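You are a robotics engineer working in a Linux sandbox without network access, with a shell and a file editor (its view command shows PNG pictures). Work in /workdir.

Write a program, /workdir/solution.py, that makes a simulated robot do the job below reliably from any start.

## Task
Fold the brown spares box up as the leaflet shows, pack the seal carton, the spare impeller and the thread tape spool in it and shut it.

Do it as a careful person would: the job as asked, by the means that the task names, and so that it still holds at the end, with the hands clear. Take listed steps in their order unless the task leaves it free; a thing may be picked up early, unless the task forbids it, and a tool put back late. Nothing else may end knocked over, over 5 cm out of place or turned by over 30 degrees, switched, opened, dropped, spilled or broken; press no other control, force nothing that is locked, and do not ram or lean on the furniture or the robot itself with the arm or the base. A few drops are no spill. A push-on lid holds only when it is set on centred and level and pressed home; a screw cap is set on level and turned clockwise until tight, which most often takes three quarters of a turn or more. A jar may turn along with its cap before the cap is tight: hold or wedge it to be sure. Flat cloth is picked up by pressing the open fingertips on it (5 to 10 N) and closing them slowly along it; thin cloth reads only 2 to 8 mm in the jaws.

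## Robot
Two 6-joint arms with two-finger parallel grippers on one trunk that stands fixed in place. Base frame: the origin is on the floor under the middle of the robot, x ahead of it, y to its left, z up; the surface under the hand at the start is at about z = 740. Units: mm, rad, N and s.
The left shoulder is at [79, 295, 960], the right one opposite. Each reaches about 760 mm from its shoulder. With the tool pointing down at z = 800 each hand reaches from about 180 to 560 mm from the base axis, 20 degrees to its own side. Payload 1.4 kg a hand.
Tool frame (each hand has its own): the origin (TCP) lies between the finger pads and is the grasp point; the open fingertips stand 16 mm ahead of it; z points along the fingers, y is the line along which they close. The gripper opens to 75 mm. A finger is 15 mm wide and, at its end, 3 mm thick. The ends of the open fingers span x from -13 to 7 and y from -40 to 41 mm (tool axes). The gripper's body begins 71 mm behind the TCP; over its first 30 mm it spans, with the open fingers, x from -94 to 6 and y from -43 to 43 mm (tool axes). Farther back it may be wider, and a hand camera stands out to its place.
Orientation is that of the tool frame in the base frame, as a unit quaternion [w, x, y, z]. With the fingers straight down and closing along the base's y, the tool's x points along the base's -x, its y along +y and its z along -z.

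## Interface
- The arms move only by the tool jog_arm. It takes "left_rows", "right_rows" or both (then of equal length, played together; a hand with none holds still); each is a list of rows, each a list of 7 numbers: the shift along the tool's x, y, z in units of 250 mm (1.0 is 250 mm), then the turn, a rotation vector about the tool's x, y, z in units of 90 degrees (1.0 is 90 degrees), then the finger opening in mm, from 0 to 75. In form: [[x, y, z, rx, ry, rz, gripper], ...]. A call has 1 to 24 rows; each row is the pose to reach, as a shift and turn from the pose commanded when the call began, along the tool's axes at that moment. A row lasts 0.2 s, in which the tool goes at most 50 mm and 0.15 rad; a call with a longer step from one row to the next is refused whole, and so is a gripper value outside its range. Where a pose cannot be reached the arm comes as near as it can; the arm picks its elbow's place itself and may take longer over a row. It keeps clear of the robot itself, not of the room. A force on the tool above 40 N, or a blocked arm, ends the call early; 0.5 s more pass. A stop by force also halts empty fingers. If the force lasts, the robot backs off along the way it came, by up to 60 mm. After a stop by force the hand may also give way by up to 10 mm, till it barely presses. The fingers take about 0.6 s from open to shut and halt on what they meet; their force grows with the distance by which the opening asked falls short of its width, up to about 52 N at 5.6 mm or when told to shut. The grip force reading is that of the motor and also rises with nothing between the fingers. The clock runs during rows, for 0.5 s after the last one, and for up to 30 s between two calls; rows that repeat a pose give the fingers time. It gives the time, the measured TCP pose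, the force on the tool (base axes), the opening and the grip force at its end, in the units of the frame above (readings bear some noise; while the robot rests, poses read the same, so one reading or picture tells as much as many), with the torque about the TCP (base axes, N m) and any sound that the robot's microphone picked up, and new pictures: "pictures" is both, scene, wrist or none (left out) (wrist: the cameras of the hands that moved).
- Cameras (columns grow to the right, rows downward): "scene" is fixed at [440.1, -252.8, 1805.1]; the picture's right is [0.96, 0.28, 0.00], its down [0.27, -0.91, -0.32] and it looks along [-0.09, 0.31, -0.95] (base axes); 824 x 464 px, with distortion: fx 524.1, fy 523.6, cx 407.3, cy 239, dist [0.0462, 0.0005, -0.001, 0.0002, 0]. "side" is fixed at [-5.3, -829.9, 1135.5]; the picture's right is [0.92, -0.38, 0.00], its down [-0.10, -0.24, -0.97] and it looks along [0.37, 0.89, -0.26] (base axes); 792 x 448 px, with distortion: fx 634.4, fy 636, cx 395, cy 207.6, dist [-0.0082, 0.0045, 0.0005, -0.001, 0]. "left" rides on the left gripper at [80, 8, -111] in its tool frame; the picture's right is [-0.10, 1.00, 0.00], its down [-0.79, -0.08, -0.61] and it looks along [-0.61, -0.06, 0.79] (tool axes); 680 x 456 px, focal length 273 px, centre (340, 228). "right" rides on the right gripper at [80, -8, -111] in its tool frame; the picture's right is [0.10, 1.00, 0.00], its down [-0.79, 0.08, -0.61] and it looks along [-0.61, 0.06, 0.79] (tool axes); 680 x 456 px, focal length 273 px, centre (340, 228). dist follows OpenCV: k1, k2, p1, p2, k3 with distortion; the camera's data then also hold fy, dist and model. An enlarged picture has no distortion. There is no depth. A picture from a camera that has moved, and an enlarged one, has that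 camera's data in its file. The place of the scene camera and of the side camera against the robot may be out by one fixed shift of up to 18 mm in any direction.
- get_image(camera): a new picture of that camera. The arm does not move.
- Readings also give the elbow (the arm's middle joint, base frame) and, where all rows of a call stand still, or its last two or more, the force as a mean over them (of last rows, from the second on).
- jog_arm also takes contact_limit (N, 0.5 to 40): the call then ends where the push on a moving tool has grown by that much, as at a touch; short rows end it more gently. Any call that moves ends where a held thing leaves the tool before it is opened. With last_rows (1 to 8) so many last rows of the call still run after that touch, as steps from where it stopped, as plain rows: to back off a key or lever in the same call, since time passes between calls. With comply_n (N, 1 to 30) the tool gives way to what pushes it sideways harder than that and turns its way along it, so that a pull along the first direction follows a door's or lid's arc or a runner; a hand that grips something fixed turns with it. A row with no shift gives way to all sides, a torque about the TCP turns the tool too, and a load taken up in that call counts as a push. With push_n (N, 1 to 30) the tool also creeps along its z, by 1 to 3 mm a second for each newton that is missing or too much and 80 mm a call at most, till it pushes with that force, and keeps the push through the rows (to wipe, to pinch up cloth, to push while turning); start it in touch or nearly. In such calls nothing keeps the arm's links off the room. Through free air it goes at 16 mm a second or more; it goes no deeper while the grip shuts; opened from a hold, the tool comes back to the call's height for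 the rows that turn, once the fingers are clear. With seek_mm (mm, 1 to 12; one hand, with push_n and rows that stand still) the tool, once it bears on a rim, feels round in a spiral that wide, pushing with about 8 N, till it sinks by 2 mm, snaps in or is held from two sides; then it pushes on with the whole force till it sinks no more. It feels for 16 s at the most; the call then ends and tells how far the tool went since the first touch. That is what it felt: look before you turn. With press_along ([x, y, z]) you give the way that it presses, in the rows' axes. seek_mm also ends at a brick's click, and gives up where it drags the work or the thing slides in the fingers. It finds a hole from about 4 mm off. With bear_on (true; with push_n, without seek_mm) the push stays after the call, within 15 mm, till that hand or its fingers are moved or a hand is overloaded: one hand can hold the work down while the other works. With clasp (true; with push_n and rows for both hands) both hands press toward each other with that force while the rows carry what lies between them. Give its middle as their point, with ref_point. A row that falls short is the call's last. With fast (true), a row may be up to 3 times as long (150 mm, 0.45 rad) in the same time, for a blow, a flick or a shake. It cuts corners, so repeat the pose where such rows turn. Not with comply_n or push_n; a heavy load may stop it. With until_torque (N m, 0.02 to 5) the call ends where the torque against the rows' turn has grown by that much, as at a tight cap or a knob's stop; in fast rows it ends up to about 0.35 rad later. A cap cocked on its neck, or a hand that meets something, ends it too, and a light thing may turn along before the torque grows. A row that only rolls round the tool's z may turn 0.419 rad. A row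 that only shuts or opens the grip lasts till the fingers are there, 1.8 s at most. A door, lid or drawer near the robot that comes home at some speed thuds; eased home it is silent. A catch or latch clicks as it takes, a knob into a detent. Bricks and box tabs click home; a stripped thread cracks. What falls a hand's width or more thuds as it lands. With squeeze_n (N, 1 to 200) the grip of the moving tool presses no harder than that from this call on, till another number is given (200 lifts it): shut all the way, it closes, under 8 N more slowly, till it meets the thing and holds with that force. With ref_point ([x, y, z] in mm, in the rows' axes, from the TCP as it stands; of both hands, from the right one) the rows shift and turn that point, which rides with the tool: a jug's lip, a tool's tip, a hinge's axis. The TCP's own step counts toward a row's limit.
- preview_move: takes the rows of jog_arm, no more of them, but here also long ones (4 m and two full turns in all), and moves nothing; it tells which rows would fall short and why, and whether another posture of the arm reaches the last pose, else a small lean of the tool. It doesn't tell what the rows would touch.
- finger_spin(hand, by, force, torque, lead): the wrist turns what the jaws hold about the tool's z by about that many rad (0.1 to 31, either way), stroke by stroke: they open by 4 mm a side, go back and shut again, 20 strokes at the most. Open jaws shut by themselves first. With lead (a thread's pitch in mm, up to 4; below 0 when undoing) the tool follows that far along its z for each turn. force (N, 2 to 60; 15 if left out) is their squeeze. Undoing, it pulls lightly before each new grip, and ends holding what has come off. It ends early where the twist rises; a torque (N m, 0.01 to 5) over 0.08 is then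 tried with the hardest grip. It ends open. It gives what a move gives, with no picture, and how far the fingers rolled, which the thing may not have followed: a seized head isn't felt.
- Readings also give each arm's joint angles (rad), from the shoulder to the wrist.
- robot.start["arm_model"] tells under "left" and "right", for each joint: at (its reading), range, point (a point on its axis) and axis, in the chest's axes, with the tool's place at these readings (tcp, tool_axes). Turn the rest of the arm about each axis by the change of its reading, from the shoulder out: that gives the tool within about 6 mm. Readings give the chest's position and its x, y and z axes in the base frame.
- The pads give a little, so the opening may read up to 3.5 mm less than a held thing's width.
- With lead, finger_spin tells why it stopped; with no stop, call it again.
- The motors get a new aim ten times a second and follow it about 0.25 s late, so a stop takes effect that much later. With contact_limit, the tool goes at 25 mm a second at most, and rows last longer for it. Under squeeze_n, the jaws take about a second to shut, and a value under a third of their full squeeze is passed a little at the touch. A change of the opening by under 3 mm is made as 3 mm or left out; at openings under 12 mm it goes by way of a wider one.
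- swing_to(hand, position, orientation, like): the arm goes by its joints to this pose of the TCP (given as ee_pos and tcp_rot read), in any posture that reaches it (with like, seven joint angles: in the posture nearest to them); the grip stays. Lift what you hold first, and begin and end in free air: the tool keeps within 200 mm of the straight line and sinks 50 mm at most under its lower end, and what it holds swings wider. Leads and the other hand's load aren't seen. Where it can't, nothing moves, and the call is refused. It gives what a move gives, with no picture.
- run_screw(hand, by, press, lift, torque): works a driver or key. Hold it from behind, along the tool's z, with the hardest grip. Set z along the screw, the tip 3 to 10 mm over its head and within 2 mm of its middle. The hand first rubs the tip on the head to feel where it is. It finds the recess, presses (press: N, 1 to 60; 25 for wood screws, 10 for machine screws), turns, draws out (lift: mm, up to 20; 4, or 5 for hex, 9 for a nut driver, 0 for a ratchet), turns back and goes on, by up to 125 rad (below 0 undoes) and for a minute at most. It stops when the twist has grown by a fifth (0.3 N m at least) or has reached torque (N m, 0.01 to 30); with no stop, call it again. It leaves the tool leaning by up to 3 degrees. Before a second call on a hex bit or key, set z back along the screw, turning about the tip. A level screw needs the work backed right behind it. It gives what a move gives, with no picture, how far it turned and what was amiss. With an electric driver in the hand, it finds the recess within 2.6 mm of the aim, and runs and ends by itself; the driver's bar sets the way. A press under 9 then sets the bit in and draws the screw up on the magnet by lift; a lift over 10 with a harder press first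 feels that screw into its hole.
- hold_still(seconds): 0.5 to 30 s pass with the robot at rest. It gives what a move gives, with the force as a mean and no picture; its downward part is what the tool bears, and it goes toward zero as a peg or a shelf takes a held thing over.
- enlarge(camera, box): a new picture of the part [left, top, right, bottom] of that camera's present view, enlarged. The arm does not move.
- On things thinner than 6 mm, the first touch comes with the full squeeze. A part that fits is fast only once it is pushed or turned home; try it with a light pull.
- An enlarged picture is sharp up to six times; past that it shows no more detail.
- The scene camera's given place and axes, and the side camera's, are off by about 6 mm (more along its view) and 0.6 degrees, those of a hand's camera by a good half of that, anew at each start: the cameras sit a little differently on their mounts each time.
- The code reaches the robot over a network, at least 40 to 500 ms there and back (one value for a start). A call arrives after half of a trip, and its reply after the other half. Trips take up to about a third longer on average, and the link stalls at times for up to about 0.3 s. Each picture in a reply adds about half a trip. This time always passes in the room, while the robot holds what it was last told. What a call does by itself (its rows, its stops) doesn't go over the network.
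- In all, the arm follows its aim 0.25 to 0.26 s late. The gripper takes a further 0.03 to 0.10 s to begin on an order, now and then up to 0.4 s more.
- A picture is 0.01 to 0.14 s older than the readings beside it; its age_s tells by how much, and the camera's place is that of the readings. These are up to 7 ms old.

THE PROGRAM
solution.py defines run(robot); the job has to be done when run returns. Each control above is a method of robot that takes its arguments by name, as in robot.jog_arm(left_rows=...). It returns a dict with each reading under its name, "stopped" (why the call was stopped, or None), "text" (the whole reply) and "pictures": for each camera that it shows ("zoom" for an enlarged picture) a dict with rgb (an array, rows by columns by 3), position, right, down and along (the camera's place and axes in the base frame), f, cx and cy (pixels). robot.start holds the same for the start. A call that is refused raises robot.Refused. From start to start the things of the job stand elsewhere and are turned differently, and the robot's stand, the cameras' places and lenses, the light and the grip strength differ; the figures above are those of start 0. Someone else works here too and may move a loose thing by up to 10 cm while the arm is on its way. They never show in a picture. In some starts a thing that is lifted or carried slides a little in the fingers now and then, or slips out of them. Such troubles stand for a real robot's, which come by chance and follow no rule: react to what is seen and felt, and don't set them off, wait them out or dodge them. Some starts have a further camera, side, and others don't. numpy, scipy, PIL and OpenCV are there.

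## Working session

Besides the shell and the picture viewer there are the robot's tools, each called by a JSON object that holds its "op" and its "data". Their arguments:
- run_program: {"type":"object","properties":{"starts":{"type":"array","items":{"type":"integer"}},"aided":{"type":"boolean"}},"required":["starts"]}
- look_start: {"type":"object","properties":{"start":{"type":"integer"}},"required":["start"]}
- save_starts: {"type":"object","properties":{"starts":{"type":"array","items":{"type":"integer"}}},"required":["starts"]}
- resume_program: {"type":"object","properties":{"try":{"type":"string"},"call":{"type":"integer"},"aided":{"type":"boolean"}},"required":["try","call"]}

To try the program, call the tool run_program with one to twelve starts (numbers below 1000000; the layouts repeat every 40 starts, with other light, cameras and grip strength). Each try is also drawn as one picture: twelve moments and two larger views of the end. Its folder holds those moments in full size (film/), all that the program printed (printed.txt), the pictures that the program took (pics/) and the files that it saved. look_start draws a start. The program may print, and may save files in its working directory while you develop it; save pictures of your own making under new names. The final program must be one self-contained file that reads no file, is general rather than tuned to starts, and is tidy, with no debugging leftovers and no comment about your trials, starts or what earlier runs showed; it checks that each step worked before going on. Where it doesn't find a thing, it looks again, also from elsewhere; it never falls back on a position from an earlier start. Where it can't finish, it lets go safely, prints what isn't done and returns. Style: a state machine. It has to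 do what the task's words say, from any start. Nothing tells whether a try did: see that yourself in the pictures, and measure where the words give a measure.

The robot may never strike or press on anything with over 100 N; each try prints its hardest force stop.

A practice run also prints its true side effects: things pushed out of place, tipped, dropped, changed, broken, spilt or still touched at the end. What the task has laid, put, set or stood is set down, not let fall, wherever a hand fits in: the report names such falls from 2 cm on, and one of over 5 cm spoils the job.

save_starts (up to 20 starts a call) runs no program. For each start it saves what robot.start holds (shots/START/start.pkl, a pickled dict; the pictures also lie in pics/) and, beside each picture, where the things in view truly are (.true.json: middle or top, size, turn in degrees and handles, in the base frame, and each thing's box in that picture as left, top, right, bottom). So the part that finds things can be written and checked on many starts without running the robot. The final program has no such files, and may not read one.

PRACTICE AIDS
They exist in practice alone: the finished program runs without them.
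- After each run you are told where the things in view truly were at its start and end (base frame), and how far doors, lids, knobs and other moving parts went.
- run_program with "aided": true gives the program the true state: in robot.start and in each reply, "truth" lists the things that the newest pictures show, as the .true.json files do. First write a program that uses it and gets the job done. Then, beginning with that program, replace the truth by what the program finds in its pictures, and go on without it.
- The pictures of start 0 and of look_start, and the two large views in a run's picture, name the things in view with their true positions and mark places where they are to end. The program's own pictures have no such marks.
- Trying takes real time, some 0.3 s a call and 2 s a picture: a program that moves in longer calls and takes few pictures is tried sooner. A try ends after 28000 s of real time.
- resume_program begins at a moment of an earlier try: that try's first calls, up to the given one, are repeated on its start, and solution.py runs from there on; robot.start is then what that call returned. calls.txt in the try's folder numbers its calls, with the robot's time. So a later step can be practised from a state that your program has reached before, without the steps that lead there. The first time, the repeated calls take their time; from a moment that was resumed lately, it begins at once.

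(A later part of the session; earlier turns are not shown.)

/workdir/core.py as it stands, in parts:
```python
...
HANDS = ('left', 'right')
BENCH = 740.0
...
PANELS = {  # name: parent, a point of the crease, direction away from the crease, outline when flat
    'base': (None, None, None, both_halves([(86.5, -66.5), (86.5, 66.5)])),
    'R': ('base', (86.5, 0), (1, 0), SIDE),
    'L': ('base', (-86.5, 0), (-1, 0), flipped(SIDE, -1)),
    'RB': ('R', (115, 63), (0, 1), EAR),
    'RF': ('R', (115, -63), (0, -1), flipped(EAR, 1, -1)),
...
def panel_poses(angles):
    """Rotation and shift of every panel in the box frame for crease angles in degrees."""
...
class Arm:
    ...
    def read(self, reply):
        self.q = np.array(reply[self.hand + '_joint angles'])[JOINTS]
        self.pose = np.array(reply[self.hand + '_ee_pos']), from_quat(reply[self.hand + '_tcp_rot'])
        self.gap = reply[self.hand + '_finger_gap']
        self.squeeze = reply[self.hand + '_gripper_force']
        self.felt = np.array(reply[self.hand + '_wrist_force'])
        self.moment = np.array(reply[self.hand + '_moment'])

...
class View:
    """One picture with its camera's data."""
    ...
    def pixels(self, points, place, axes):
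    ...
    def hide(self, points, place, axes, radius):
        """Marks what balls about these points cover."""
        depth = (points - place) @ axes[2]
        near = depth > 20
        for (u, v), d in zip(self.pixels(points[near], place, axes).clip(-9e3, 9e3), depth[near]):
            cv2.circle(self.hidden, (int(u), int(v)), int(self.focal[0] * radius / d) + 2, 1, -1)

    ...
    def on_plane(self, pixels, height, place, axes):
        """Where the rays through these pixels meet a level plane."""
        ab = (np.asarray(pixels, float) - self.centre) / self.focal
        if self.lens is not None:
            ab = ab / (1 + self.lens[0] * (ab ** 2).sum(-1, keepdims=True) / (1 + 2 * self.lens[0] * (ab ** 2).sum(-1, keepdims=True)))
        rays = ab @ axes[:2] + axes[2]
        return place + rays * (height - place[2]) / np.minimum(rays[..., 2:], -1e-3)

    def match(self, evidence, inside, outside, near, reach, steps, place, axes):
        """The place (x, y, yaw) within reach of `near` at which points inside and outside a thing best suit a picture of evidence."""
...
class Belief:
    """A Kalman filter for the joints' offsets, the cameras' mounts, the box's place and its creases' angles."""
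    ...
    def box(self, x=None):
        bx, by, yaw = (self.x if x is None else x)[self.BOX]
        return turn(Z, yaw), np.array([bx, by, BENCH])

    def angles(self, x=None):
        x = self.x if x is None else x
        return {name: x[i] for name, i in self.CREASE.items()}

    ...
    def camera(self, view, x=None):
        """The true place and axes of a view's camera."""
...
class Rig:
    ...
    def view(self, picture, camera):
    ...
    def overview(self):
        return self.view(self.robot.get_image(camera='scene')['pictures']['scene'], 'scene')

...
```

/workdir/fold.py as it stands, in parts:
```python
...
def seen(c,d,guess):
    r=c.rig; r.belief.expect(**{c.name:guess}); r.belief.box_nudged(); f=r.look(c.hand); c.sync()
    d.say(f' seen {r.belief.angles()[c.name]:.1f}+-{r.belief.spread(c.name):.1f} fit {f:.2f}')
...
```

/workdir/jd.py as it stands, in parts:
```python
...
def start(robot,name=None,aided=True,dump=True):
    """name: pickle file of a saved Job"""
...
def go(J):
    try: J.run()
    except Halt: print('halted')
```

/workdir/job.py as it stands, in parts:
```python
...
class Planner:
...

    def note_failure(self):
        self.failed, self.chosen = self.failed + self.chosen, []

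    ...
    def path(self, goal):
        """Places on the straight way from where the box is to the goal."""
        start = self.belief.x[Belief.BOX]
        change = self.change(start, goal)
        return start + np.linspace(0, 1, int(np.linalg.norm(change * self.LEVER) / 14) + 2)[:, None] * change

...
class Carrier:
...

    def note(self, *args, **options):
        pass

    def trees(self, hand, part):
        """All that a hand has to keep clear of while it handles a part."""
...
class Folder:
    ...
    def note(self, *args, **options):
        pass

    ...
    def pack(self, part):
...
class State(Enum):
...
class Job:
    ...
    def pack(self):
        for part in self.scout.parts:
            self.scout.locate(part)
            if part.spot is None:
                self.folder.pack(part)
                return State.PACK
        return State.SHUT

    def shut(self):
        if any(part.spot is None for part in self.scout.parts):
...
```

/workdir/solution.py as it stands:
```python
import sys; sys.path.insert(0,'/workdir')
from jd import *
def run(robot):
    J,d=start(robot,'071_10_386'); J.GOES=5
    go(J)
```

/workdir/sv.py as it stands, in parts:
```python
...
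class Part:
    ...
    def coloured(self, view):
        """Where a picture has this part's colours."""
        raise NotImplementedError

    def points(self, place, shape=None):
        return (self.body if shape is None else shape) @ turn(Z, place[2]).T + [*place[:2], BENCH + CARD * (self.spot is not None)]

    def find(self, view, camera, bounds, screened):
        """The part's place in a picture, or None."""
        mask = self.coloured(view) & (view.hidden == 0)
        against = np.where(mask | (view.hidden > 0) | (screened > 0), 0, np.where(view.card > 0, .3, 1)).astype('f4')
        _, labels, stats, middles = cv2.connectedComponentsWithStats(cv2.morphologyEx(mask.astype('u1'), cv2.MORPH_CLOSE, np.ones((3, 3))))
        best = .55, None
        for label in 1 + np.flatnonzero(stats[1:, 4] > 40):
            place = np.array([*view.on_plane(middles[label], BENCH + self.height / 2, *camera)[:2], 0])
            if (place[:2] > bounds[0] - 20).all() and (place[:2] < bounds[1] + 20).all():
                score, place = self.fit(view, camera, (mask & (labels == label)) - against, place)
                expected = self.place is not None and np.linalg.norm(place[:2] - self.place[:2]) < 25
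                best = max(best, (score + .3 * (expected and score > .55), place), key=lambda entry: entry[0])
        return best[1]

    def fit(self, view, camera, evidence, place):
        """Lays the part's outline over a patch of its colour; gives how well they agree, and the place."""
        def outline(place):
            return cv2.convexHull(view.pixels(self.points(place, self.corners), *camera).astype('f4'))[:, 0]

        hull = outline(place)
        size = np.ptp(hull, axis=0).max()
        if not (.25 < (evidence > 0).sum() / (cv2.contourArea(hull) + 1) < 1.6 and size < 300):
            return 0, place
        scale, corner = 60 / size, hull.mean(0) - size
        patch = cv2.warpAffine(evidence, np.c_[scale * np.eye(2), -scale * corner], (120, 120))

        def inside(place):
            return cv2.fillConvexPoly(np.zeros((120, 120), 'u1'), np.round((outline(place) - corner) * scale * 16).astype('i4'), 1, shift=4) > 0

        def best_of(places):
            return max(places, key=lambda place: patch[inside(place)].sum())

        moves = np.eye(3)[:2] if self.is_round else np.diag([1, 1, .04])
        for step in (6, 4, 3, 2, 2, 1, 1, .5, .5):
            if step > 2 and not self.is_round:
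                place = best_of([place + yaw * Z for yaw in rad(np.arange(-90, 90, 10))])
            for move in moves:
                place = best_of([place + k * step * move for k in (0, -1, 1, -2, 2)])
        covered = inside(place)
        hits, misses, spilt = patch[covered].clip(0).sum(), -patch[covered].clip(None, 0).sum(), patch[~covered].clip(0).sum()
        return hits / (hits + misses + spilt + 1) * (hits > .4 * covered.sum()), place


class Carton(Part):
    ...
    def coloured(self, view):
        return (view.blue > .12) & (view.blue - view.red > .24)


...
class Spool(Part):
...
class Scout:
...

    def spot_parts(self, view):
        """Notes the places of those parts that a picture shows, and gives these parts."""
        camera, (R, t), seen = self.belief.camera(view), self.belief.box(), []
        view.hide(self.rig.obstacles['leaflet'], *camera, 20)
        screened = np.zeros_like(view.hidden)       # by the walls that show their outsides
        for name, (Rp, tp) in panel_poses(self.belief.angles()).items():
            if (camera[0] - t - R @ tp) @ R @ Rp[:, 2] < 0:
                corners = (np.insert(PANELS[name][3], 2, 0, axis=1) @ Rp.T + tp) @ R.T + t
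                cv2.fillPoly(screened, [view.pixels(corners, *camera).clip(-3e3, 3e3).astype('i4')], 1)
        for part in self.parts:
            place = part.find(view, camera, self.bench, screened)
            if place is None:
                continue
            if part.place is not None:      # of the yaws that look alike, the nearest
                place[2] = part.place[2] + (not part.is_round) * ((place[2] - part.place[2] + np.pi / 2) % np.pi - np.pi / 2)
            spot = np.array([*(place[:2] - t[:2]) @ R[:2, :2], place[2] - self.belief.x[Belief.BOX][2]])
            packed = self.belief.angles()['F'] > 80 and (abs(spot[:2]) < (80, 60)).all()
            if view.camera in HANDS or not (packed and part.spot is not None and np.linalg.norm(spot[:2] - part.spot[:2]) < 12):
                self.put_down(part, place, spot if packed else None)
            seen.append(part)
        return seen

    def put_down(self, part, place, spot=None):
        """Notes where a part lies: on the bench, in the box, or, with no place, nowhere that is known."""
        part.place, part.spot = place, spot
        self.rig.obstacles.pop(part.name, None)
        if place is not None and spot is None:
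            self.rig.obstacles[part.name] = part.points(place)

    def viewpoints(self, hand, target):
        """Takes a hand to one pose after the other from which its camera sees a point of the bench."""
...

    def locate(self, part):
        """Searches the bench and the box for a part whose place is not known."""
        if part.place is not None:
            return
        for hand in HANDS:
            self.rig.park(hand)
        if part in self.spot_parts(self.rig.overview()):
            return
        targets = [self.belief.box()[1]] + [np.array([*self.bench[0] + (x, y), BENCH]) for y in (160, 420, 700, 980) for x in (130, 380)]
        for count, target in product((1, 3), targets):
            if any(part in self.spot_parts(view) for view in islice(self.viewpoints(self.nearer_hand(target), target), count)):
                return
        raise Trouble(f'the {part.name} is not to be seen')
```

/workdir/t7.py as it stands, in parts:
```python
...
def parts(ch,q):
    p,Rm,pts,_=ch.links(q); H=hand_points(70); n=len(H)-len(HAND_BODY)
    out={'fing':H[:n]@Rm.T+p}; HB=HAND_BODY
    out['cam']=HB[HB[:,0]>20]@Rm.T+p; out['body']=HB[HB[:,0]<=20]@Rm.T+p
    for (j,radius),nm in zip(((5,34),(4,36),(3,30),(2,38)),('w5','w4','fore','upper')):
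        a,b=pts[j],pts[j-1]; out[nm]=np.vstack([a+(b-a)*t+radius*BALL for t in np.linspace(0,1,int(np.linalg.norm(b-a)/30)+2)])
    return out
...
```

View /workdir/m.png

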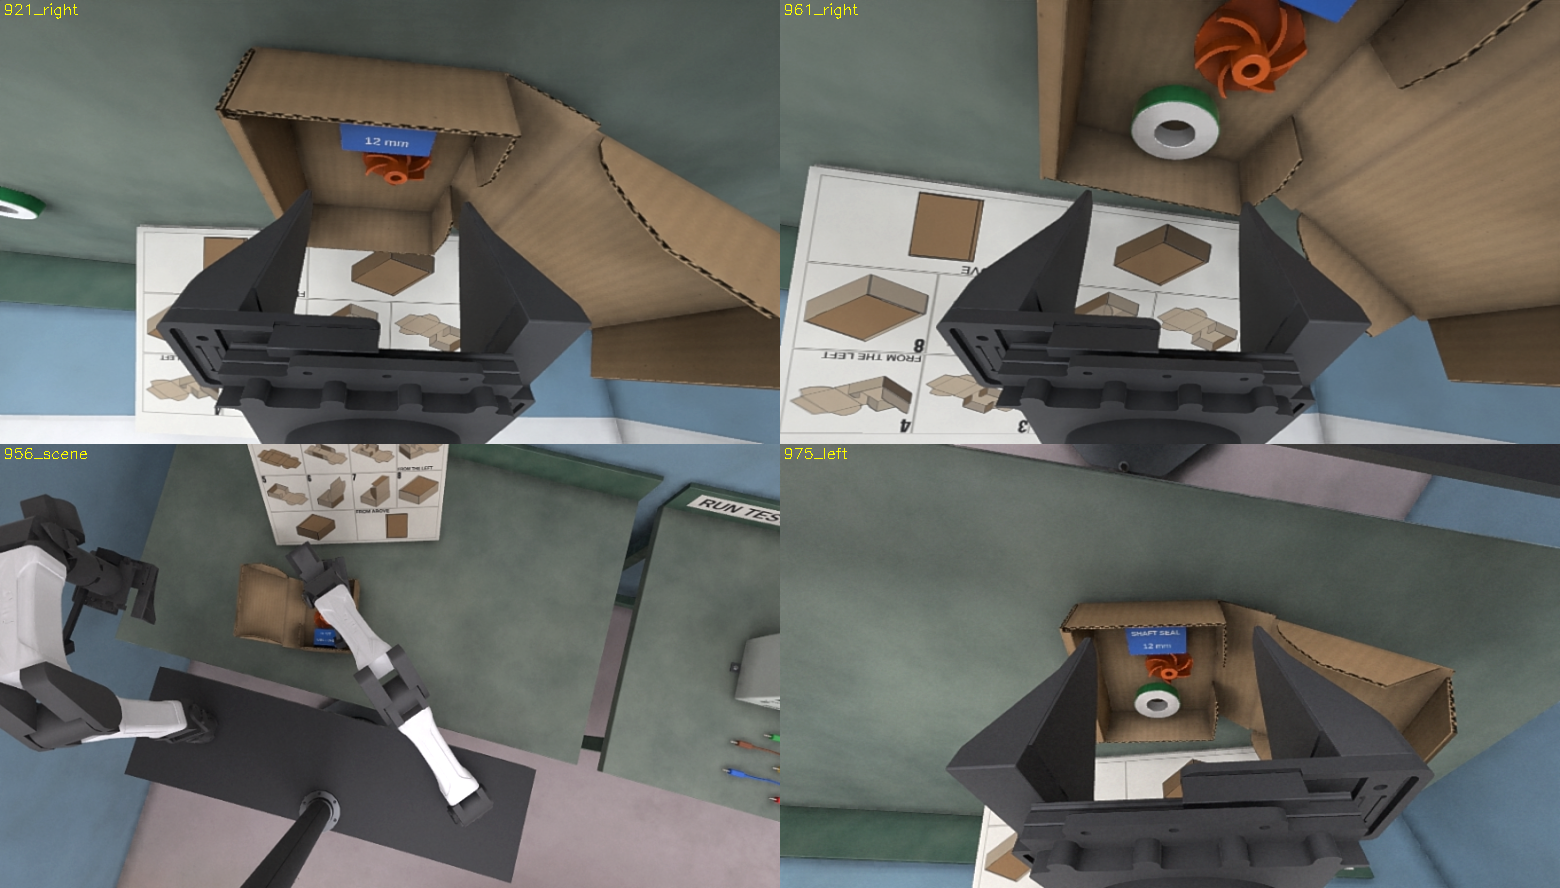

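```bash
cd /workdir; grep -n -E "picked|put |packed|plan|==|slide" runs/079_start10/printed.txt | sed -n 1,80p | cut -c1-330 | tail -32
```

```text
79:== BACK_WALL call 741 t=1313 box (501,-21,108)
80:slide left ('R', 1, 15) [380. 140.] 388.28
82:plan left ('RW', 1, 35) ('wall', -45, -1, 18)
86:== BACK_WALL call 773 t=1385 box (381,137,30)
87:slide left ('L', 1, 0) [420. 140.] 369.96
89:plan left ('shut', -1, 25, 0) ('wall', -45, -1, 36)
95:== BACK_WALL call 812 t=1453 box (421,141,10)
96:== PACK call 812 t=1453 box (421,141,10)
97:plan right ('spare impeller', 225, 24, array([-5. , 14.1]), np.float64(8.0)) None
98: picked spare impeller [ 464.4 -251.6] 90 24 true [470.0, -253.0, 751.0] yaw -74.0 tilt 0 inbox [ -20.8 -396.7   11. ] {'RB': 88.1} [427, 140] 11.0 [ -26.5 -394.6    5.3] F[ 1.1 -0.2  1.6] g50.8/17.7
99: put [-5.  14.1  0. ] {} [427, 140] 11.0 [-4.6 14.8 11.7] F[0.1 1.1 0.8] g50.8/17.2
100: packed [-7.2 15.  -0.2]
101:== PACK call 840 t=1496 box (420,142,10)
102:plan right ('seal carton', 180, 24, array([-52.3,   2. ]), np.float64(3.0)) None
103: picked seal carton [ 251.1 -262.3] 180 24 true [255.0, -259.0, 752.0] yaw 22.0 tilt 0 inbox [-233.5 -365.2   12. ] {} [427, 140] 11.0 [-234.8 -369.1    9.1] F[-0.6  0.3 -0.2] g54.4/20.0
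105: put [-52.3   2.    0. ] {} [427, 140] 11.0 [-51.8   5.7  10.6] F[ 0.5 -0.5  0.9] g54.4/20.3
106: packed None
107:== PACK call 869 t=1541 box (419,142,10)
108:slide left ('L', 1, 0) [380. 120.] 10.35
110:plan right ('thread tape spool', 195, 24, array([49. ,  1.4]), np.float64(3.3)) None
111: picked thread tape spool [ 610.3 -203.4] 180 24 true [620.0, -202.0, 749.0] yaw -129.0 tilt 0 inbox [ 173.6 -358.9    9. ] {} [390, 116] 11.0 [ 164.2 -357.1    6.5] F[-1.6 -0.3  1. ] g52.4/19.0
112: put [49.   1.4  0. ] {} [390, 116] 11.0 [52.4  1.8 13.6] F[-0.3  0.6  2. ] g52.2/19.2
113: packed None
114:== PACK call 909 t=1606 box (382,117,11)
116:== RECOVER call 914 t=1628 box (382,117,11)
118:== PACK call 928 t=1668 box (385,117,11)
119:== SHUT call 931 t=1676 box (385,117,11)
120:slide left ('L', 1, 0) [360. 120.] 360.8
122:plan left ('shut', -1, 25, -25) ('wall', 0, -1, 0)
134:== RECOVER call 986 t=1756 box (358,120,1)
137:== SHUT call 997 t=1786 box (359,130,2)
138:plan left ('shut', -1, 25, 0) None
```

```bash
cd /workdir; cat > t11.py <<'E'
from jd import *
import json
def pic(fn):
    j=json.load(open(fn+'.json')); j['rgb']=cv2.imread(fn+'.png')[...,::-1].copy(); return j
ims=[]
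for f in ('961_right','975_left','980_right','972_scene'):
    v=View(pic(f'runs/079_start10/pics/{f}'),f.split('_')[1]); m=Spool().coloured(v); im=v.rgb[...,::-1].copy(); im[m]=(255,0,255); ims.append(cv2.resize(im,(780,450)))
    if f=='961_right':
        for p in ((330,115),(345,100),(370,125),(345,135),(345,82),(300,115)): print(p,v.red[p[::-1]].round(2),v.blue[p[::-1]].round(2),v.light[p[::-1]].round(2),np.median(v.light).round(2))
cv2.imwrite('m.png',np.vstack([np.hstack(ims[:2]),np.hstack(ims[2:])]))
E
python t11.py
```

```text
(330, 115) 0.01 -0.0 5.11 4.61
(345, 100) -0.89 -0.53 4.38 4.61
(370, 125) 0.01 -0.0 5.17 4.61
(345, 135) 0.01 -0.0 4.41 4.61
(345, 82) 0.14 -0.24 4.22 4.61
(300, 115) 0.14 -0.21 3.92 4.61
```

View /workdir/m.png

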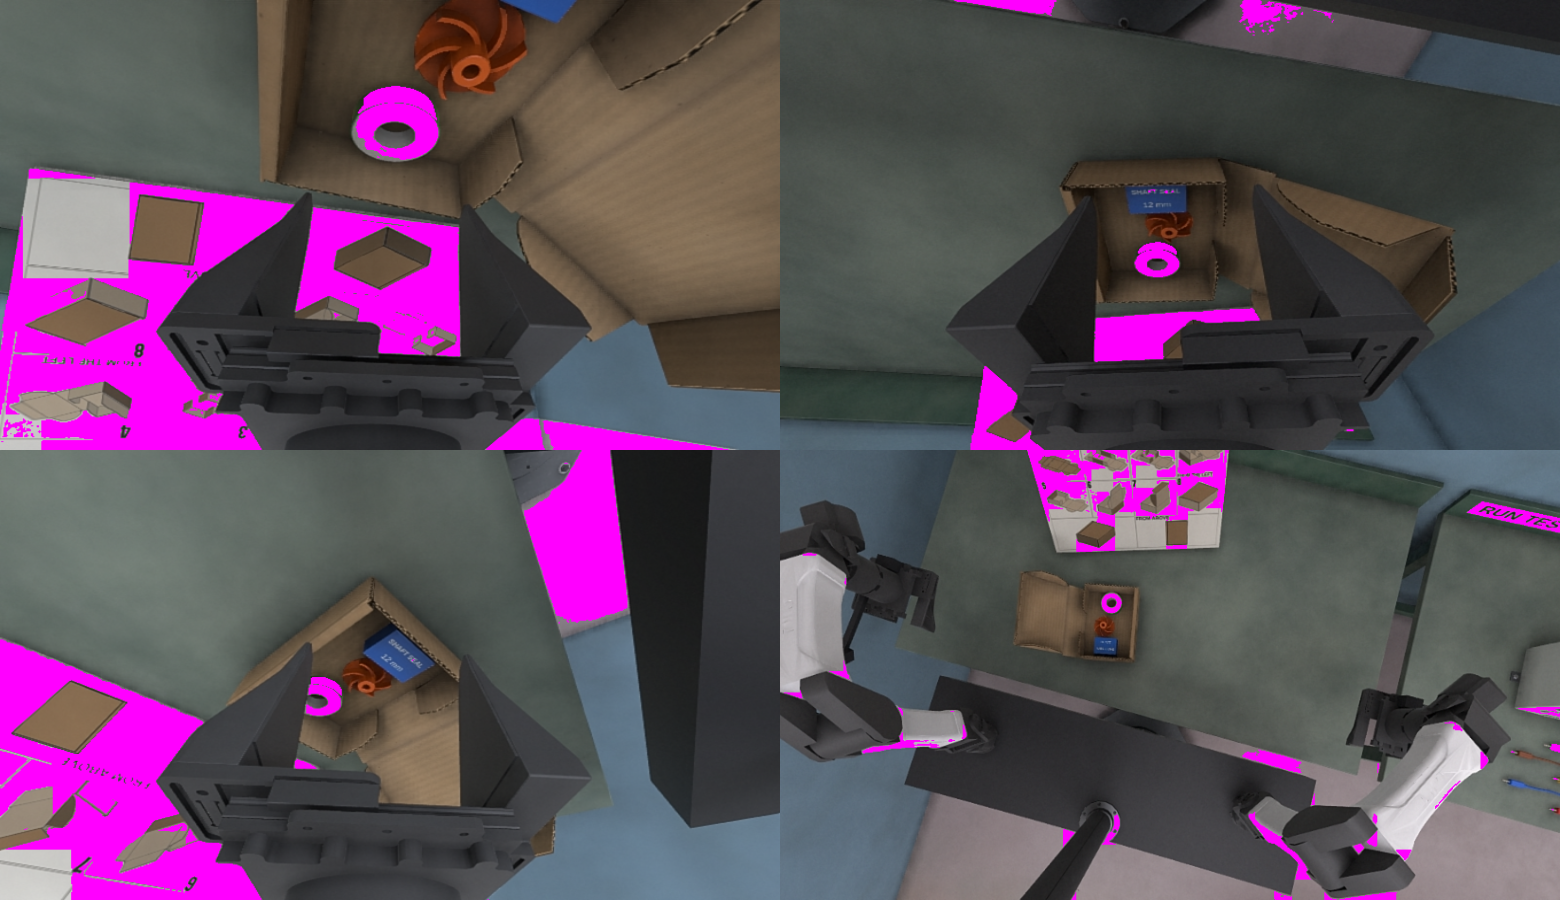

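```bash
cd /workdir; python - <<'E'
s=open('sv.py').read()
old=s[s.index("    def find(self, view, camera, bounds, screened):"):s.index("    def fit(self, view, camera, evidence, place):")]
new='''    def outline(self, view, camera, place):
        return cv2.convexHull(view.pixels(self.points(place, self.corners), *camera).clip(-3e3, 3e3).astype('f4'))[:, 0]

    def share_shown(self, view, camera, mask):
        """How much of the part shows in its colours where it is expected."""
        inside = cv2.fillConvexPoly(np.zeros_like(view.hidden), self.outline(view, camera, self.place).round().astype('i4'), 1) > 0
        return (mask & inside).sum() / (inside.sum() + 50)

    def find(self, view, camera, bounds, mask, screened):
        """The part's place in a picture, or None."""
        against = np.where(screened, 0, np.where(view.card > 0, .3, 1)).astype('f4')
        _, labels, stats, middles = cv2.connectedComponentsWithStats(cv2.morphologyEx(mask.astype('u1'), cv2.MORPH_CLOSE, np.ones((3, 3))))
        best = .55, None
        for label in 1 + np.flatnonzero(stats[1:, 4] > 40):
            place = np.array([*view.on_plane(middles[label], BENCH + self.height / 2, *camera)[:2], 0])
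            if (place[:2] > bounds[0] - 20).all() and (place[:2] < bounds[1] + 20).all():
                score, place = self.fit(view, camera, (mask & (labels == label)) - against, place)
                expected = self.place is not None and np.linalg.norm(place[:2] - self.place[:2]) < 25
                best = max(best, (score + .3 * (expected and score > .55), place), key=lambda entry: entry[0])
        return best[1]

'''
s=s.replace(old,new)
s=s.replace('''        def outline(place):
            return cv2.convexHull(view.pixels(self.points(place, self.corners), *camera).astype('f4'))[:, 0]

        hull = outline(place)
''','''        hull = self.outline(view, camera, place)
''')
s=s.replace('''            return cv2.fillConvexPoly(np.zeros((120, 120), 'u1'), np.round((outline(place) - corner) * scale * 16).astype('i4'), 1, shift=4) > 0
''','''            corners = np.round((self.outline(view, camera, place) - corner) * scale * 16).astype('i4')
            return cv2.fillConvexPoly(np.zeros((120, 120), 'u1'), corners, 1, shift=4) > 0
''')
old=s[s.index("    def spot_parts(self, view):"):s.index("    def put_down(")]
new='''    def walls_in_front(self, view, camera):
        """Where a picture shows the outsides of the box's panels."""
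        (R, t), walls = self.belief.box(), np.zeros_like(view.hidden)
        for name, (Rp, tp) in panel_poses(self.belief.angles()).items():
            if (camera[0] - t - R @ tp) @ R @ Rp[:, 2] < 0:
                corners = (np.insert(PANELS[name][3], 2, 0, axis=1) @ Rp.T + tp) @ R.T + t
                cv2.fillPoly(walls, [view.pixels(corners, *camera).clip(-3e3, 3e3).astype('i4')], 1)
        return walls > 0

    def spot_parts(self, view):
        """Notes the places of those parts that a picture shows, and gives these parts."""
        camera, (R, t), yaw, seen = self.belief.camera(view), self.belief.box(), self.belief.x[Belief.BOX][2], []
        view.hide(self.rig.obstacles['leaflet'], *camera, 20)
        masks = [part.coloured(view) & (view.hidden == 0) for part in self.parts]
        screened = np.any([*masks, view.hidden > 0, self.walls_in_front(view, camera)], 0)
        for part, mask in zip(self.parts, masks):
            if part.spot is not None:
                part.place = np.array([*(R[:2, :2] @ part.spot[:2] + t[:2]), part.spot[2] + yaw])
                share = part.share_shown(view, camera, mask)
                if share > .12 and (share < .6 or view.camera not in HANDS):     # it is there, but does not show its exact place
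                    seen.append(part)
                    continue
            place = part.find(view, camera, self.bench, mask, screened)
            if place is None:
                continue
            if part.place is not None:      # of the yaws that look alike, the nearest
                place[2] = part.place[2] + (not part.is_round) * ((place[2] - part.place[2] + np.pi / 2) % np.pi - np.pi / 2)
            spot = np.array([*(place[:2] - t[:2]) @ R[:2, :2], place[2] - yaw])
            self.put_down(part, place, spot if self.belief.angles()['F'] > 80 and (abs(spot[:2]) < (80, 60)).all() else None)
            seen.append(part)
        return seen

'''
s=s.replace(old,new)
s=s.replace('''    def locate(self, part):''','''    def count_packed(self):
        """Looks into the open box; a part that is not to be seen there has to be searched for."""
        missing = set(self.parts) - set(self.spot_parts(self.rig.overview()))
        for hand in HANDS:
            views = self.viewpoints(hand, self.belief.box()[1])
            while missing and (view := next(views, None)):
                missing -= set(self.spot_parts(view))
        for part in missing:
            self.put_down(part, None)

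    def locate(self, part):''')
open('sv.py','w').write(s)
s=open('job.py').read()
s=s.replace('''                self.folder.pack(part)
                return State.PACK
        return State.SHUT
''','''                self.folder.pack(part)
                return State.PACK
        self.scout.count_packed()
        return State.PACK if any(part.spot is None for part in self.scout.parts) else State.SHUT
''')
open('job.py','w').write(s)
E
cat > t10.py <<'E'
from jd import *
import json
def pic(fn):
    j=json.load(open(fn+'.json')); j['rgb']=cv2.imread(fn+'.png')[...,::-1].copy(); return j
for n,f in ((909,'961'),(869,'921')):
    J,_,ex=pickle.load(open(f'runs/079_start10/s{n}.pkl','rb'))
    v=J.rig.view(pic(f'runs/079_start10/pics/{f}_right'),'right')
    for p,sp in zip(J.scout.parts,((-5,14,0),(-52,2,0),(49,1.4,0))):
        if n==909 or p.name[0]!='t': p.spot=np.array(sp,float)
    print([(p.name,p.spot,p.place) for p in J.scout.spot_parts(v)])
E
python t10.py
cat > build.py <<'E'
"""python build.py -> final.py (one file); python build.py s also copies it to solution.py"""
import re,sys,ast,shutil
HEAD='''"""Folds the spares box, packs the three parts in it and shuts it.

The arms are soft and their readings are off, so a Kalman filter keeps track of the joints' offsets, the cameras'
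mounts, the box's place and its creases from the card's outline in the pictures. For each step a planner picks a
hand, a grasp and a place for the box. A state machine takes the steps in the leaflet's order and checks each one.
"""
import re
from collections import Counter
from contextlib import suppress
from enum import Enum
from itertools import compress, islice, product

import cv2
import numpy as np
from scipy.ndimage import distance_transform_edt, map_coordinates
from scipy.sparse import csr_matrix
from scipy.sparse.csgraph import dijkstra
from scipy.spatial import cKDTree
from scipy.spatial.transform import Rotation
'''
def body(fn):
    L=open(fn).read().split('\n'); i=max(k for k,l in enumerate(L) if l.startswith(('import ','from ')))
    return '\n'.join(L[i+1:]).strip('\n')
s=HEAD+'\n'+'\n\n\n'.join(body(f) for f in('core.py','sv.py','job.py'))+'\n'
s=s.replace("    def note(self, *args, **options):\n        pass\n\n","")
s='\n'.join(l for l in s.split('\n') if not re.match(r'\s*(self\.note\(|self\.label \+?= |view\.fit = )',l) and not l.endswith('# dev'))
assert 'note(' not in s.replace('note_failure(','') and '.label' not in s
ast.parse(s); open('final.py','w').write(s); print(len(s.split('\n')),'lines')
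if 's' in sys.argv: shutil.copy('final.py','solution.py')
E
python build.py; python -m pyflakes final.py 2>&1 | head; python --version
```

```text
[('spare impeller', array([-3.7, 16.4,  0. ]), array([375.2, 132.4,   0.2])), ('seal carton', array([-52.,   2.,   0.]), array([330.3, 109.4,   0.2])), ('thread tape spool', array([48.4,  4.5,  0. ]), array([428.5, 130.2,   0.2]))]
[('spare impeller', array([-5., 14.,  0.]), array([411.7, 154.6,   0.2])), ('seal carton', array([-52.,   2.,   0.]), array([367.7, 134.3,   0.2])), ('thread tape spool', None, array([ 611.5, -207.3,    0. ]))]
2277 lines
python3.13: No module named pyflakes
Python 3.13.15
```

```bash
cd /workdir
cat > stub.py <<'E'
import sys; sys.path.insert(0,'/workdir')
from jd import *
def run(robot):
    J,d=start(robot); J.GOES=7
    go(J)
E
cp stub.py solution.py
```

```text
(no output)
```

{"op": "run_program", "data": {"starts": [1,2,3], "aided": true}}

```text
start 1: the program ran to its end; ended at 1598 s after 707 calls; force stops 0; side effects: none; picture: runs/080_start1/film.png
truly, at the start (base frame, mm): brown spares box middle [460.0, 70.0, 741.0], turned 3.0 degrees; seal carton middle [306.0, -259.0, 752.0], turned -40.0 degrees; brown spares box inside top [460.0, 72.0, 743.0], turned 3.0 degrees; spare impeller middle [434.0, -185.0, 751.0], turned -19.0 degrees; thread tape spool middle [574.0, -170.0, 749.0], turned -33.0 degrees; brown spares box left side middle [346.0, 65.0, 741.0], turned to -0.0 degrees (shut 90.0, open 0.0); brown spares box left front ear middle [350.0, -27.0, 741.0], turned to -0.0 degrees (shut 90.0, open 0.0); brown spares box left back ear middle [342.0, 158.0, 741.0], turned to 0.0 degrees (shut 90.0, open 0.0); brown spares box front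 wall middle [464.0, -24.0, 741.0], turned to -0.0 degrees (shut 90.0, open 0.0); brown spares box wall top middle [466.0, -55.0, 741.0], turned to -0.0 degrees (shut 90.0, open 0.0); brown spares box left lid wing middle [349.0, 252.0, 741.0], turned to 0.0 degrees (shut 90.0, open 0.0); brown spares box back wall middle [456.0, 165.0, 741.0], turned to -0.0 degrees (shut 90.0, open 0.0); brown spares box inner wall middle [467.0, -85.0, 741.0], turned to -0.0 degrees (shut 90.0, open 0.0); brown spares box lid middle [452.0, 254.0, 741.0], turned to -0.0 degrees (shut 90.0, open 0.0); brown spares box right side middle [574.0, 76.0, 741.0], turned to -0.0 degrees (shut 90.0, open 0.0); brown spares box right front ear middle [578.0, -17.0, 741.0], turned to -0.0 degrees (shut 90.0, open 0.0)
truly, at the end (base frame, mm): brown spares box middle [373.0, 64.0, 742.0], turned -6.0 degrees; seal carton middle [306.0, -259.0, 752.0], turned -40.0 degrees; brown spares box inside top [374.0, 66.0, 743.0], turned -6.0 degrees; spare impeller middle [434.0, -185.0, 751.0], turned -19.0 degrees; thread tape spool middle [574.0, -170.0, 749.0], turned -33.0 degrees; brown spares box left lid wing middle [292.0, 260.0, 742.0], turned to 0.2 degrees (shut 90.0, open 0.0); brown spares box lid flap middle [402.0, 330.0, 742.0], turned to 0.0 degrees (shut 90.0, open 0.0); brown spares box lid middle [393.0, 246.0, 741.0], turned to 0.0 degrees (shut 90.0, open 0.0); brown spares box left back ear middle [322.0, 135.0, 770.0], turned to 87.2 degrees (shut 90.0, open 0.0); brown spares box back wall middle [384.0, 158.0, 742.0], turned to -0.0 degrees (shut 90.0, open 0.0); brown spares box right lid wing middle [495.0, 238.0, 742.0], turned to 0.2 degrees (shut 90.0, open 0.0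); brown spares box left side middle [286.0, 74.0, 769.0], turned to 87.2 degrees (shut 90.0, open 0.0); brown spares box right back ear middle [438.0, 124.0, 770.0], turned to 83.3 degrees (shut 90.0, open 0.0)
truly, parts that move: brown spares box left side turns from 90 (shut) to 0 (open) degrees: -0 at the start, -0 to 145.2 on the way, 87.2 at the end; brown spares box left front ear turns from 90 (shut) to 0 (open) degrees: -0 at the start, -20.2 to 147.1 on the way, 87.8 at the end; brown spares box left back ear turns from 90 (shut) to 0 (open) degrees: 0 at the start, -20.5 to 147.7 on the way, 87.2 at the end; brown spares box front wall turns from 90 (shut) to 0 (open) degrees: -0 at the start, -0.7 to 90.5 on the way, 52.1 at the end; brown spares box wall top turns from 90 (shut) to 0 (open) degrees: -0 at the start, -1.3 to 61.5 on the way, 34.3 at the end; brown spares box left lid wing turns from 90 (shut) to 0 (open) degrees: 0 at the start, 0 to 0.2 on the way, 0.2 at the end; brown spares box back wall turns from 90 (shut) to 0 (open) degrees: -0 at the start, -2.8 to 7.9 on the way, -0 at the end; brown spares box inner wall turns from 90 (shut) to 0 (open) degrees: -0 at the start, -0 to 121.6 on the way, 71 at the end
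stops so far: 1
  (look065 right 0.00)
 seen {'F': '50+-1.2', 'T': '55+-5.3', 'I': '52+-5.2'} fit 1.00 {'LF': 87.8, 'F': 52.1, 'T': 34.3, 'I': 71.1} [374, 63] -6.0
  # 646 stops so far: 1
== FRONT_WALL call 646 t=1473 box (379,56,-8)
plan right ('F', 1, 10, 0) ('lid', 150, 210, 0)
  # 648 stops so far: 1
  # 649 stops so far: 1
  # 650 stops so far: 1
  # 651 stops so far: 1
  # 653 stops so far: 1
  # 654 stops so far: 1
  # 655 stops so far: 1
  # 656 stops so far: 1
  # 658 stops so far: 1
  settle [ 0.8 -1.4 -0.7] -> [ 0.8 -1.4 -0.7] 0 calls; trim [0. 0. 0. 0. 0. 0.]
  # 659 stops so far: 1
 up [-0.8  1.9  2.8] {'L': 87.2, 'LF': 90.0, 'B': 1.4, 'F': 90.4} [374, 63] -6.0 tilt 1 743.0 [ -0.8 -37.4  75.9] F[-0.4 -2.8  1.5] g75.0/0.0 hold 11.1
  # 662 stops so far: 1
  # 663 stops so far: 1
  # 664 stops so far: 1
  # 665 stops so far: 1
  # 666 stops so far: 1
 roll [ 0.5 -1.8 -6.7] {'L': 88.5, 'B': -0.0, 'F': 88.1, 'T': 45.4, 'I': 106.8} [374, 64] -6.0 [  0.5 -52.8   3.4] F[0.4 0.7 1.2] g35.6/1.1 hold 11.8
  # 669 stops so far: 1 | stopped in row 11 (right hand): the held thing left the tool; the commanded pose is now the measured one
  # 670 stops so far: 1
  # 671 stops so far: 1
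 clamp {'B': 1.4, 'F': 90.4, 'T': 57.5, 'I': 120.1} [374, 64] -6.0 tilt 2 744.0 [  0.6 -61.    6.5] F[ 1.6  2.7 -1.4] g11.0/3.6 hold 12.1
  # 674 stops so far: 1
  # 675 stops so far: 1
  # 676 stops so far: 1
  # 677 stops so far: 1
  # 678 stops so far: 1
  # 679 stops so far: 1
  # 680 stops so far: 1
 drag 12 -32.0 {'B': -0.7, 'T': 60.5, 'I': 119.1} [374, 64] -6.0 [ -0.3 -61.3   6.8] F[-0.5  2.4 25.1] g8.6/30.7 hold 12.1
  # 683 stops so far: 1
  # 684 stops so far: 1
  # 685 stops so far: 1
  # 686 stops so far: 1
  # 687 stops so far: 1
  # 688 stops so far: 1
  # 689 stops so far: 1
  # 690 stops so far: 1
 drag 18 -32.0 {'RB': 83.3} [373, 64] -6.0 [ -0.4 -61.5   8.3] F[ 0.1  1.5 25.3] g8.6/28.1 hold 12.3
  # 693 stops so far: 1
  # 694 stops so far: 1
  (look068 right 0.00)
 seen {'F': '50+-1.1', 'T': '55+-5.3', 'I': '53+-5.1'} fit 1.00 {'LF': 87.8, 'F': 52.1, 'T': 34.3, 'I': 71.0} [373, 64] -6.0
  # 698 stops so far: 1
  # 699 stops so far: 1
  # 700 stops so far: 1
  # 701 stops so far: 1
  # 702 stops so far: 1
  # 703 stops so far: 1
  # 704 stops so far: 1
  # 705 stops so far: 1
  # 706 stops so far: 1
  # 707 stops so far: 1
Not done: rolling the front wall over the ears; folding the wings and the flap; raising the back wall; packing the parts; shutting the lid

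start 2: the program ran to its end; ended at 2142 s after 1149 calls; force stops 1, the hardest at 40 N; side effects: none; picture: runs/080_start2/film.png
truly, at the start (base frame, mm): brown spares box middle [474.0, 76.0, 741.0], turned 25.0 degrees; seal carton middle [387.0, -149.0, 752.0], turned 52.0 degrees; brown spares box inside top [473.0, 78.0, 743.0], turned 25.0 degrees; spare impeller middle [560.0, -182.0, 751.0], turned 113.0 degrees; thread tape spool middle [431.0, -344.0, 749.0], turned 14.0 degrees; brown spares box left back ear middle [332.0, 113.0, 742.0], turned to 0.0 degrees (shut 90.0, open 0.0); brown spares box left side middle [370.0, 29.0, 741.0], turned to 0.0 degrees (shut 90.0, open 0.0); brown spares box left lid wing middle [303.0, 203.0, 742.0], turned to 0.0 degrees (shut 90.0, open 0.0); brown spares box left front ear middle [409.0, -55.0, 741.0], turned to 0.0 degrees (shut 90.0, open 0.0); brown spares box back wall middle [435.0, 162.0, 742.0], turned to 0.0 degrees (shut 90.0, open 0.0); brown spares box lid middle [398.0, 243.0, 742.0], turned to -0.0 degrees (shut 90.0, open 0.0); brown spares box front wall middle [513.0, -9.0, 741.0], turned to -0.0 degrees (shut 90.0, open 0.0); brown spares box wall top middle [526.0, -37.0, 741.0], turned to 0.0 degrees (shut 90.0, open 0.0); brown spares box lid flap middle [363.0, 320.0, 741.0], turned to 0.0 degrees (shut 90.0, open 0.0); brown spares box inner wall middle [539.0, -65.0, 741.0], turned to 0.0 degrees (shut 90.0, open 0.0); brown spares box right back ear middle [539.0, 208.0, 741.0], turned to 0.0 degrees (shut 90.0, open 0.0)
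truly, at the end (base frame, mm): brown spares box middle [406.0, 86.0, 741.0], turned -32.0 degrees; seal carton middle [324.0, -491.0, 752.0], turned 141.0 degrees; brown spares box inside top [407.0, 88.0, 743.0], turned -32.0 degrees; spare impeller middle [454.0, -492.0, 751.0], turned -170.0 degrees; thread tape spool middle [547.0, -460.0, 749.0], turned 84.0 degrees; brown spares box left lid wing middle [419.0, 264.0, 809.0], turned to 87.9 degrees (shut 90.0, open 0.0); brown spares box lid flap middle [516.0, 262.0, 852.0], turned to 69.8 degrees (shut 90.0, open 0.0); brown spares box left back ear middle [391.0, 171.0, 769.0], turned to 87.8 degrees (shut 90.0, open 0.0); brown spares box lid middle [495.0, 229.0, 791.0], turned to 28.8 degrees (shut 90.0, open 0.0); brown spares box left side middle [332.0, 132.0, 769.0], turned to 90.1 degrees (shut 90.0, open 0.0); brown spares box back wall middle [455.0, 166.0, 747.0], turned to 10.7 degrees (shut 90.0, open 0.0); brown spares box right lid wing middle [559.0, 176.0, 809.0], turned to 90.0 degrees (shut 90.0, open 0.0)
truly, parts that move: brown spares box left back ear turns from 90 (shut) to 0 (open) degrees: 0 at the start, -18.3 to 147.8 on the way, 87.8 at the end; brown spares box left side turns from 90 (shut) to 0 (open) degrees: 0 at the start, 0 to 144.4 on the way, 90.1 at the end; brown spares box left lid wing turns from 90 (shut) to 0 (open) degrees: 0 at the start, 0 to 150.8 on the way, 87.9 at the end; brown spares box left front ear turns from 90 (shut) to 0 (open) degrees: 0 at the start, -18 to 148.1 on the way, 89.6 at the end; brown spares box back wall turns from 90 (shut) to 0 (open) degrees: 0 at the start, -1.6 to 36.8 on the way, 10.7 at the end; brown spares box lid turns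 from 90 (shut) to 0 (open) degrees: -0 at the start, -0.5 to 80.2 on the way, 28.8 at the end; brown spares box front wall turns from 90 (shut) to 0 (open) degrees: -0 at the start, -1.9 to 90.5 on the way, 89.6 at the end; brown spares box wall top turns from 90 (shut) to 0 (open) degrees: 0 at the start, -1 to 97.4 on the way, 77.2 at the end
s so far: 1, the hardest at 40 N
  # 1098 stops so far: 1, the hardest at 40 N
  # 1099 stops so far: 1, the hardest at 40 N
  # 1101 stops so far: 1, the hardest at 40 N
  # 1103 stops so far: 1, the hardest at 40 N
  # 1104 stops so far: 1, the hardest at 40 N
  # 1105 stops so far: 1, the hardest at 40 N
  (look137 left 0.82)
== BACK_WALL call 1106 t=2044 box (398,81,-32)
plan left ('shut', -1, 25, -25) ('wall', -45, -1, -15)
  # 1108 stops so far: 1, the hardest at 40 N
  # 1109 stops so far: 1, the hardest at 40 N
  # 1110 stops so far: 1, the hardest at 40 N
  # 1111 stops so far: 1, the hardest at 40 N
  # 1113 stops so far: 1, the hardest at 40 N
  # 1114 stops so far: 1, the hardest at 40 N
  # 1115 stops so far: 1, the hardest at 40 N
  # 1117 stops so far: 1, the hardest at 40 N
  # 1118 stops so far: 1, the hardest at 40 N
 lid [ 88   0 -35  75] [ 1.2 -3.3  2.3] {'B': 23.0, 'I': 103.0, 'lid': 78.8} [406, 86] -32.0 [-23.8  40.5 174.2] F[2.4 1.8 0.1] g74.9/0.1 hold 6.1
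  # 1121 stops so far: 1, the hardest at 40 N
 lid [ 90  12 -40  75] [-0.2 -4.1  0.9] {'B': 13.6, 'lid': 37.9} [406, 86] -32.0 [-25.2  17.7 173.8] F[1.6 1.5 0.6] g74.9/0.1 hold 8.2
  # 1124 stops so far: 1, the hardest at 40 N
  # 1125 stops so far: 1, the hardest at 40 N
 lid [ 88   0 -35  75] [-2.1 -7.1  3. ] {} [406, 86] -32.0 [-27.1  36.8 174.9] F[-1.7 -1.1  0. ] g74.9/0.2 hold 5.7
  # 1128 stops so far: 1, the hardest at 40 N
 lid (44, 0, -35, 75) [-0.9 -6.2  5. ] {'B': 8.8, 'lid': 26.8} [406, 86] -32.0 [-25.9 142.5 127.5] F[-0.7 -1.6 -0.4] g74.9/0.0 hold 5.2
  # 1131 stops so far: 1, the hardest at 40 N
  # 1132 stops so far: 1, the hardest at 40 N
  (look141 left 0.00)
While raising the back wall: the box does not look as expected.
== RECOVER call 1133 t=2094 box (399,82,-32)
  # 1134 stops so far: 1, the hardest at 40 N
  # 1135 stops so far: 1, the hardest at 40 N
  # 1136 stops so far: 1, the hardest at 40 N
  # 1137 stops so far: 1, the hardest at 40 N
  # 1138 stops so far: 1, the hardest at 40 N
  # 1139 stops so far: 1, the hardest at 40 N
  # 1141 stops so far: 1, the hardest at 40 N
  # 1143 stops so far: 1, the hardest at 40 N
  # 1144 stops so far: 1, the hardest at 40 N
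  # 1145 stops so far: 1, the hardest at 40 N
  (look143 left 0.84)
  (look144 right 0.89)
  # 1147 stops so far: 1, the hardest at 40 N
  # 1148 stops so far: 1, the hardest at 40 N
  # 1149 stops so far: 1, the hardest at 40 N
Not done: raising the back wall; packing the parts; shutting the lid

start 3: the program ran to its end; ended at 519 s after 276 calls; force stops 0; side effects: none; picture: runs/080_start3/film.png
truly, at the start (base frame, mm): brown spares box middle [381.0, 243.0, 741.0], turned 158.0 degrees; seal carton middle [512.0, 16.0, 752.0], turned 56.0 degrees; brown spares box inside top [380.0, 241.0, 743.0], turned 158.0 degrees; spare impeller middle [319.0, -114.0, 751.0], turned -46.0 degrees; thread tape spool middle [477.0, -163.0, 749.0], turned -96.0 degrees; brown spares box lid flap middle [278.0, -5.0, 741.0], turned to -0.0 degrees (shut 90.0, open 0.0); brown spares box left lid wing middle [404.0, 31.0, 741.0], turned to 0.0 degrees (shut 90.0, open 0.0); brown spares box lid middle [311.0, 73.0, 741.0], turned to -0.0 degrees (shut 90.0, open 0.0); brown spares box back wall middle [345.0, 155.0, 741.0], turned to -0.0 degrees (shut 90.0, open 0.0); brown spares box right back ear middle [240.0, 201.0, 741.0], turned to 0.0 degrees (shut 90.0, open 0.0); brown spares box right lid wing middle [215.0, 110.0, 741.0], turned to 0.0 degrees (shut 90.0, open 0.0); brown spares box right side middle [275.0, 286.0, 741.0], turned to -0.0 degrees (shut 90.0, open 0.0); brown spares box left back ear middle [451.0, 113.0, 741.0], turned to 0.0 degrees (shut 90.0, open 0.0); brown spares box left side middle [486.0, 199.0, 741.0], turned to -0.0 degrees (shut 90.0, open 0.0); brown spares box front wall middle [417.0, 330.0, 741.0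], turned to -0.0 degrees (shut 90.0, open 0.0); brown spares box right front ear middle [311.0, 372.0, 741.0], turned to -0.0 degrees (shut 90.0, open 0.0)
truly, at the end (base frame, mm): brown spares box middle [411.0, 301.0, 741.0], turned 119.0 degrees; seal carton middle [512.0, 16.0, 752.0], turned 56.0 degrees; brown spares box inside top [409.0, 300.0, 743.0], turned 119.0 degrees; spare impeller middle [319.0, -114.0, 751.0], turned -46.0 degrees; thread tape spool middle [477.0, -163.0, 749.0], turned -96.0 degrees; brown spares box right back ear middle [285.0, 337.0, 769.0], turned to -11.0 degrees (shut 90.0, open 0.0); brown spares box right side middle [368.0, 377.0, 769.0], turned to 87.3 degrees (shut 90.0, open 0.0); brown spares box right front ear middle [445.0, 427.0, 769.0], turned to -10.8 degrees (shut 90.0, open 0.0); brown spares box right lid wing middle [198.0, 299.0, 742.0], turned to 0.2 degrees (shut 90.0, open 0.0); brown spares box back wall middle [328.0, 255.0, 742.0], turned to 0.0 degrees (shut 90.0, open 0.0); brown spares box lid middle [251.0, 211.0, 742.0], turned to -0.0 degrees (shut 90.0, open 0.0); brown spares box front wall middle [493.0, 347.0, 742.0], turned to 0.0 degrees (shut 90.0, open 0.0); brown spares box wall top middle [520.0, 362.0, 742.0], turned to -0.0 degrees (shut 90.0, open 0.0); brown spares box left side middle [453.0, 224.0, 769.0], turned to 87.9 degrees (shut 90.0, open 0.0); brown spares box left back ear middle [377.0, 173.0, 769.0], turned to -13.9 degrees (shut 90.0, open 0.0); brown spares box lid flap middle [177.0, 170.0, 742.0], turned to 0.0 degrees (shut 90.0, open 0.0)
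truly, parts that move: brown spares box lid flap turns from 90 (shut) to 0 (open) degrees: -0 at the start, -0 to -0 on the way, 0 at the end; brown spares box left lid wing turns from 90 (shut) to 0 (open) degrees: 0 at the start, 0 to 0.7 on the way, 0.7 at the end; brown spares box lid turns from 90 (shut) to 0 (open) degrees: -0 at the start, -0.1 to 0.3 on the way, -0 at the end; brown spares box back wall turns from 90 (shut) to 0 (open) degrees: -0 at the start, -1.1 to 0.9 on the way, 0 at the end; brown spares box right back ear turns from 90 (shut) to 0 (open) degrees: 0 at the start, -24.3 to 0 on the way, -11 at the end; brown spares box right lid wing turns from 90 (shut) to 0 (open) degrees: 0 at the start, 0 to 0.2 on the way, 0.2 at the end; brown spares box right side turns from 90 (shut) to 0 (open) degrees: -0 at the start, -0 to 146.6 on the way, 87.3 at the end; brown spares box left back ear turns from 90 (shut) to 0 (open) degrees: 0 at the start, -29.3 to 1 on the way, -13.9 at the end
# 186 stops so far: 4
  # 187 stops so far: 4
  # 188 stops so far: 4
  # 189 stops so far: 4
  # 190 stops so far: 4
  # 191 stops so far: 4
  # 192 stops so far: 4
pinched -2.5 3 [47.0, 45.9] {} [404, 288] 129.0
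  # 195 stops so far: 4
  # 196 stops so far: 4
 seen {'L': '2+-2.3'} fit 0.97 {} [403, 291] 129.0
  # 200 stops so far: 4
  # 202 stops so far: 4
  # 203 stops so far: 4
  # 204 stops so far: 4
  # 205 stops so far: 4
  # 206 stops so far: 4
  # 207 stops so far: 4
  # 208 stops so far: 4
  # 209 stops so far: 4
  # 210 stops so far: 4
  # 211 stops so far: 4
  # 212 stops so far: 4
  # 213 stops so far: 4
  # 214 stops so far: 4
  # 215 stops so far: 4
pinched -2.5 4 [48.6, 48.3, 48.3, 48.3] {'R': 57.4, 'L': 47.3} [403, 291] 129.0
  # 218 stops so far: 4
  # 219 stops so far: 4
 seen {'L': '19+-1.7'} fit 0.98 {'L': 19.0} [403, 292] 129.0
  # 223 stops so far: 4
  # 225 stops so far: 4
  # 226 stops so far: 4
  # 227 stops so far: 4
  # 228 stops so far: 4
  # 229 stops so far: 4
  # 230 stops so far: 4
  # 231 stops so far: 4
  # 232 stops so far: 4
  # 233 stops so far: 4
  # 234 stops so far: 4
  # 235 stops so far: 4
  # 236 stops so far: 4
  # 237 stops so far: 4
 held 14.43 {'L': 148.7, 'LF': -28.8, 'LB': -29.3} [410, 295] 129.0 [-51.9  -6.6  29.9] F[ 0.7 -1.9  7.8] g1.9/59.7
  # 240 stops so far: 4
  # 241 stops so far: 4
 seen {'L': '90+-0.8'} fit 0.95 {'L': 88.5, 'LF': -13.7, 'LB': -13.9} [407, 292] 129.0
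== SIDES call 244 t=454 box (398,292,130)
slide left ('L', 1, 0) [400. 300.] 480.27
  # 246 stops so far: 4
  # 248 stops so far: 4
  # 249 stops so far: 4
  # 250 stops so far: 4
 seen {} fit 0.97 {} [408, 298] 120.0
plan left ('R', -1, 12, 0, 149) None
  # 255 stops so far: 4
  # 257 stops so far: 4
  # 258 stops so far: 4
  # 259 stops so far: 4
  # 260 stops so far: 4
  # 261 stops so far: 4
  # 262 stops so far: 4
  # 263 stops so far: 4
  # 264 stops so far: 4
  # 265 stops so far: 4
  # 266 stops so far: 4
 held 20 {'R': 146.6, 'RF': -24.0, 'RB': -24.3} [416, 292] 120.0 [48.3  0.4 22.3] F[-0.9  0.5  8.3] g2.2/59.8
  # 269 stops so far: 4
  # 270 stops so far: 4
 seen {'R': '89+-0.8'} fit 0.97 {'R': 87.3, 'RF': -10.8, 'RB': -11.0} [411, 301] 119.0
  # 274 stops so far: 4
  # 275 stops so far: 4
  # 276 stops so far: 4
Not done: standing the sides up; turning the back ears in; turning the front ears in; rolling the front wall over the ears; folding the wings and the flap; raising the back wall; packing the parts; shutting the lid
```

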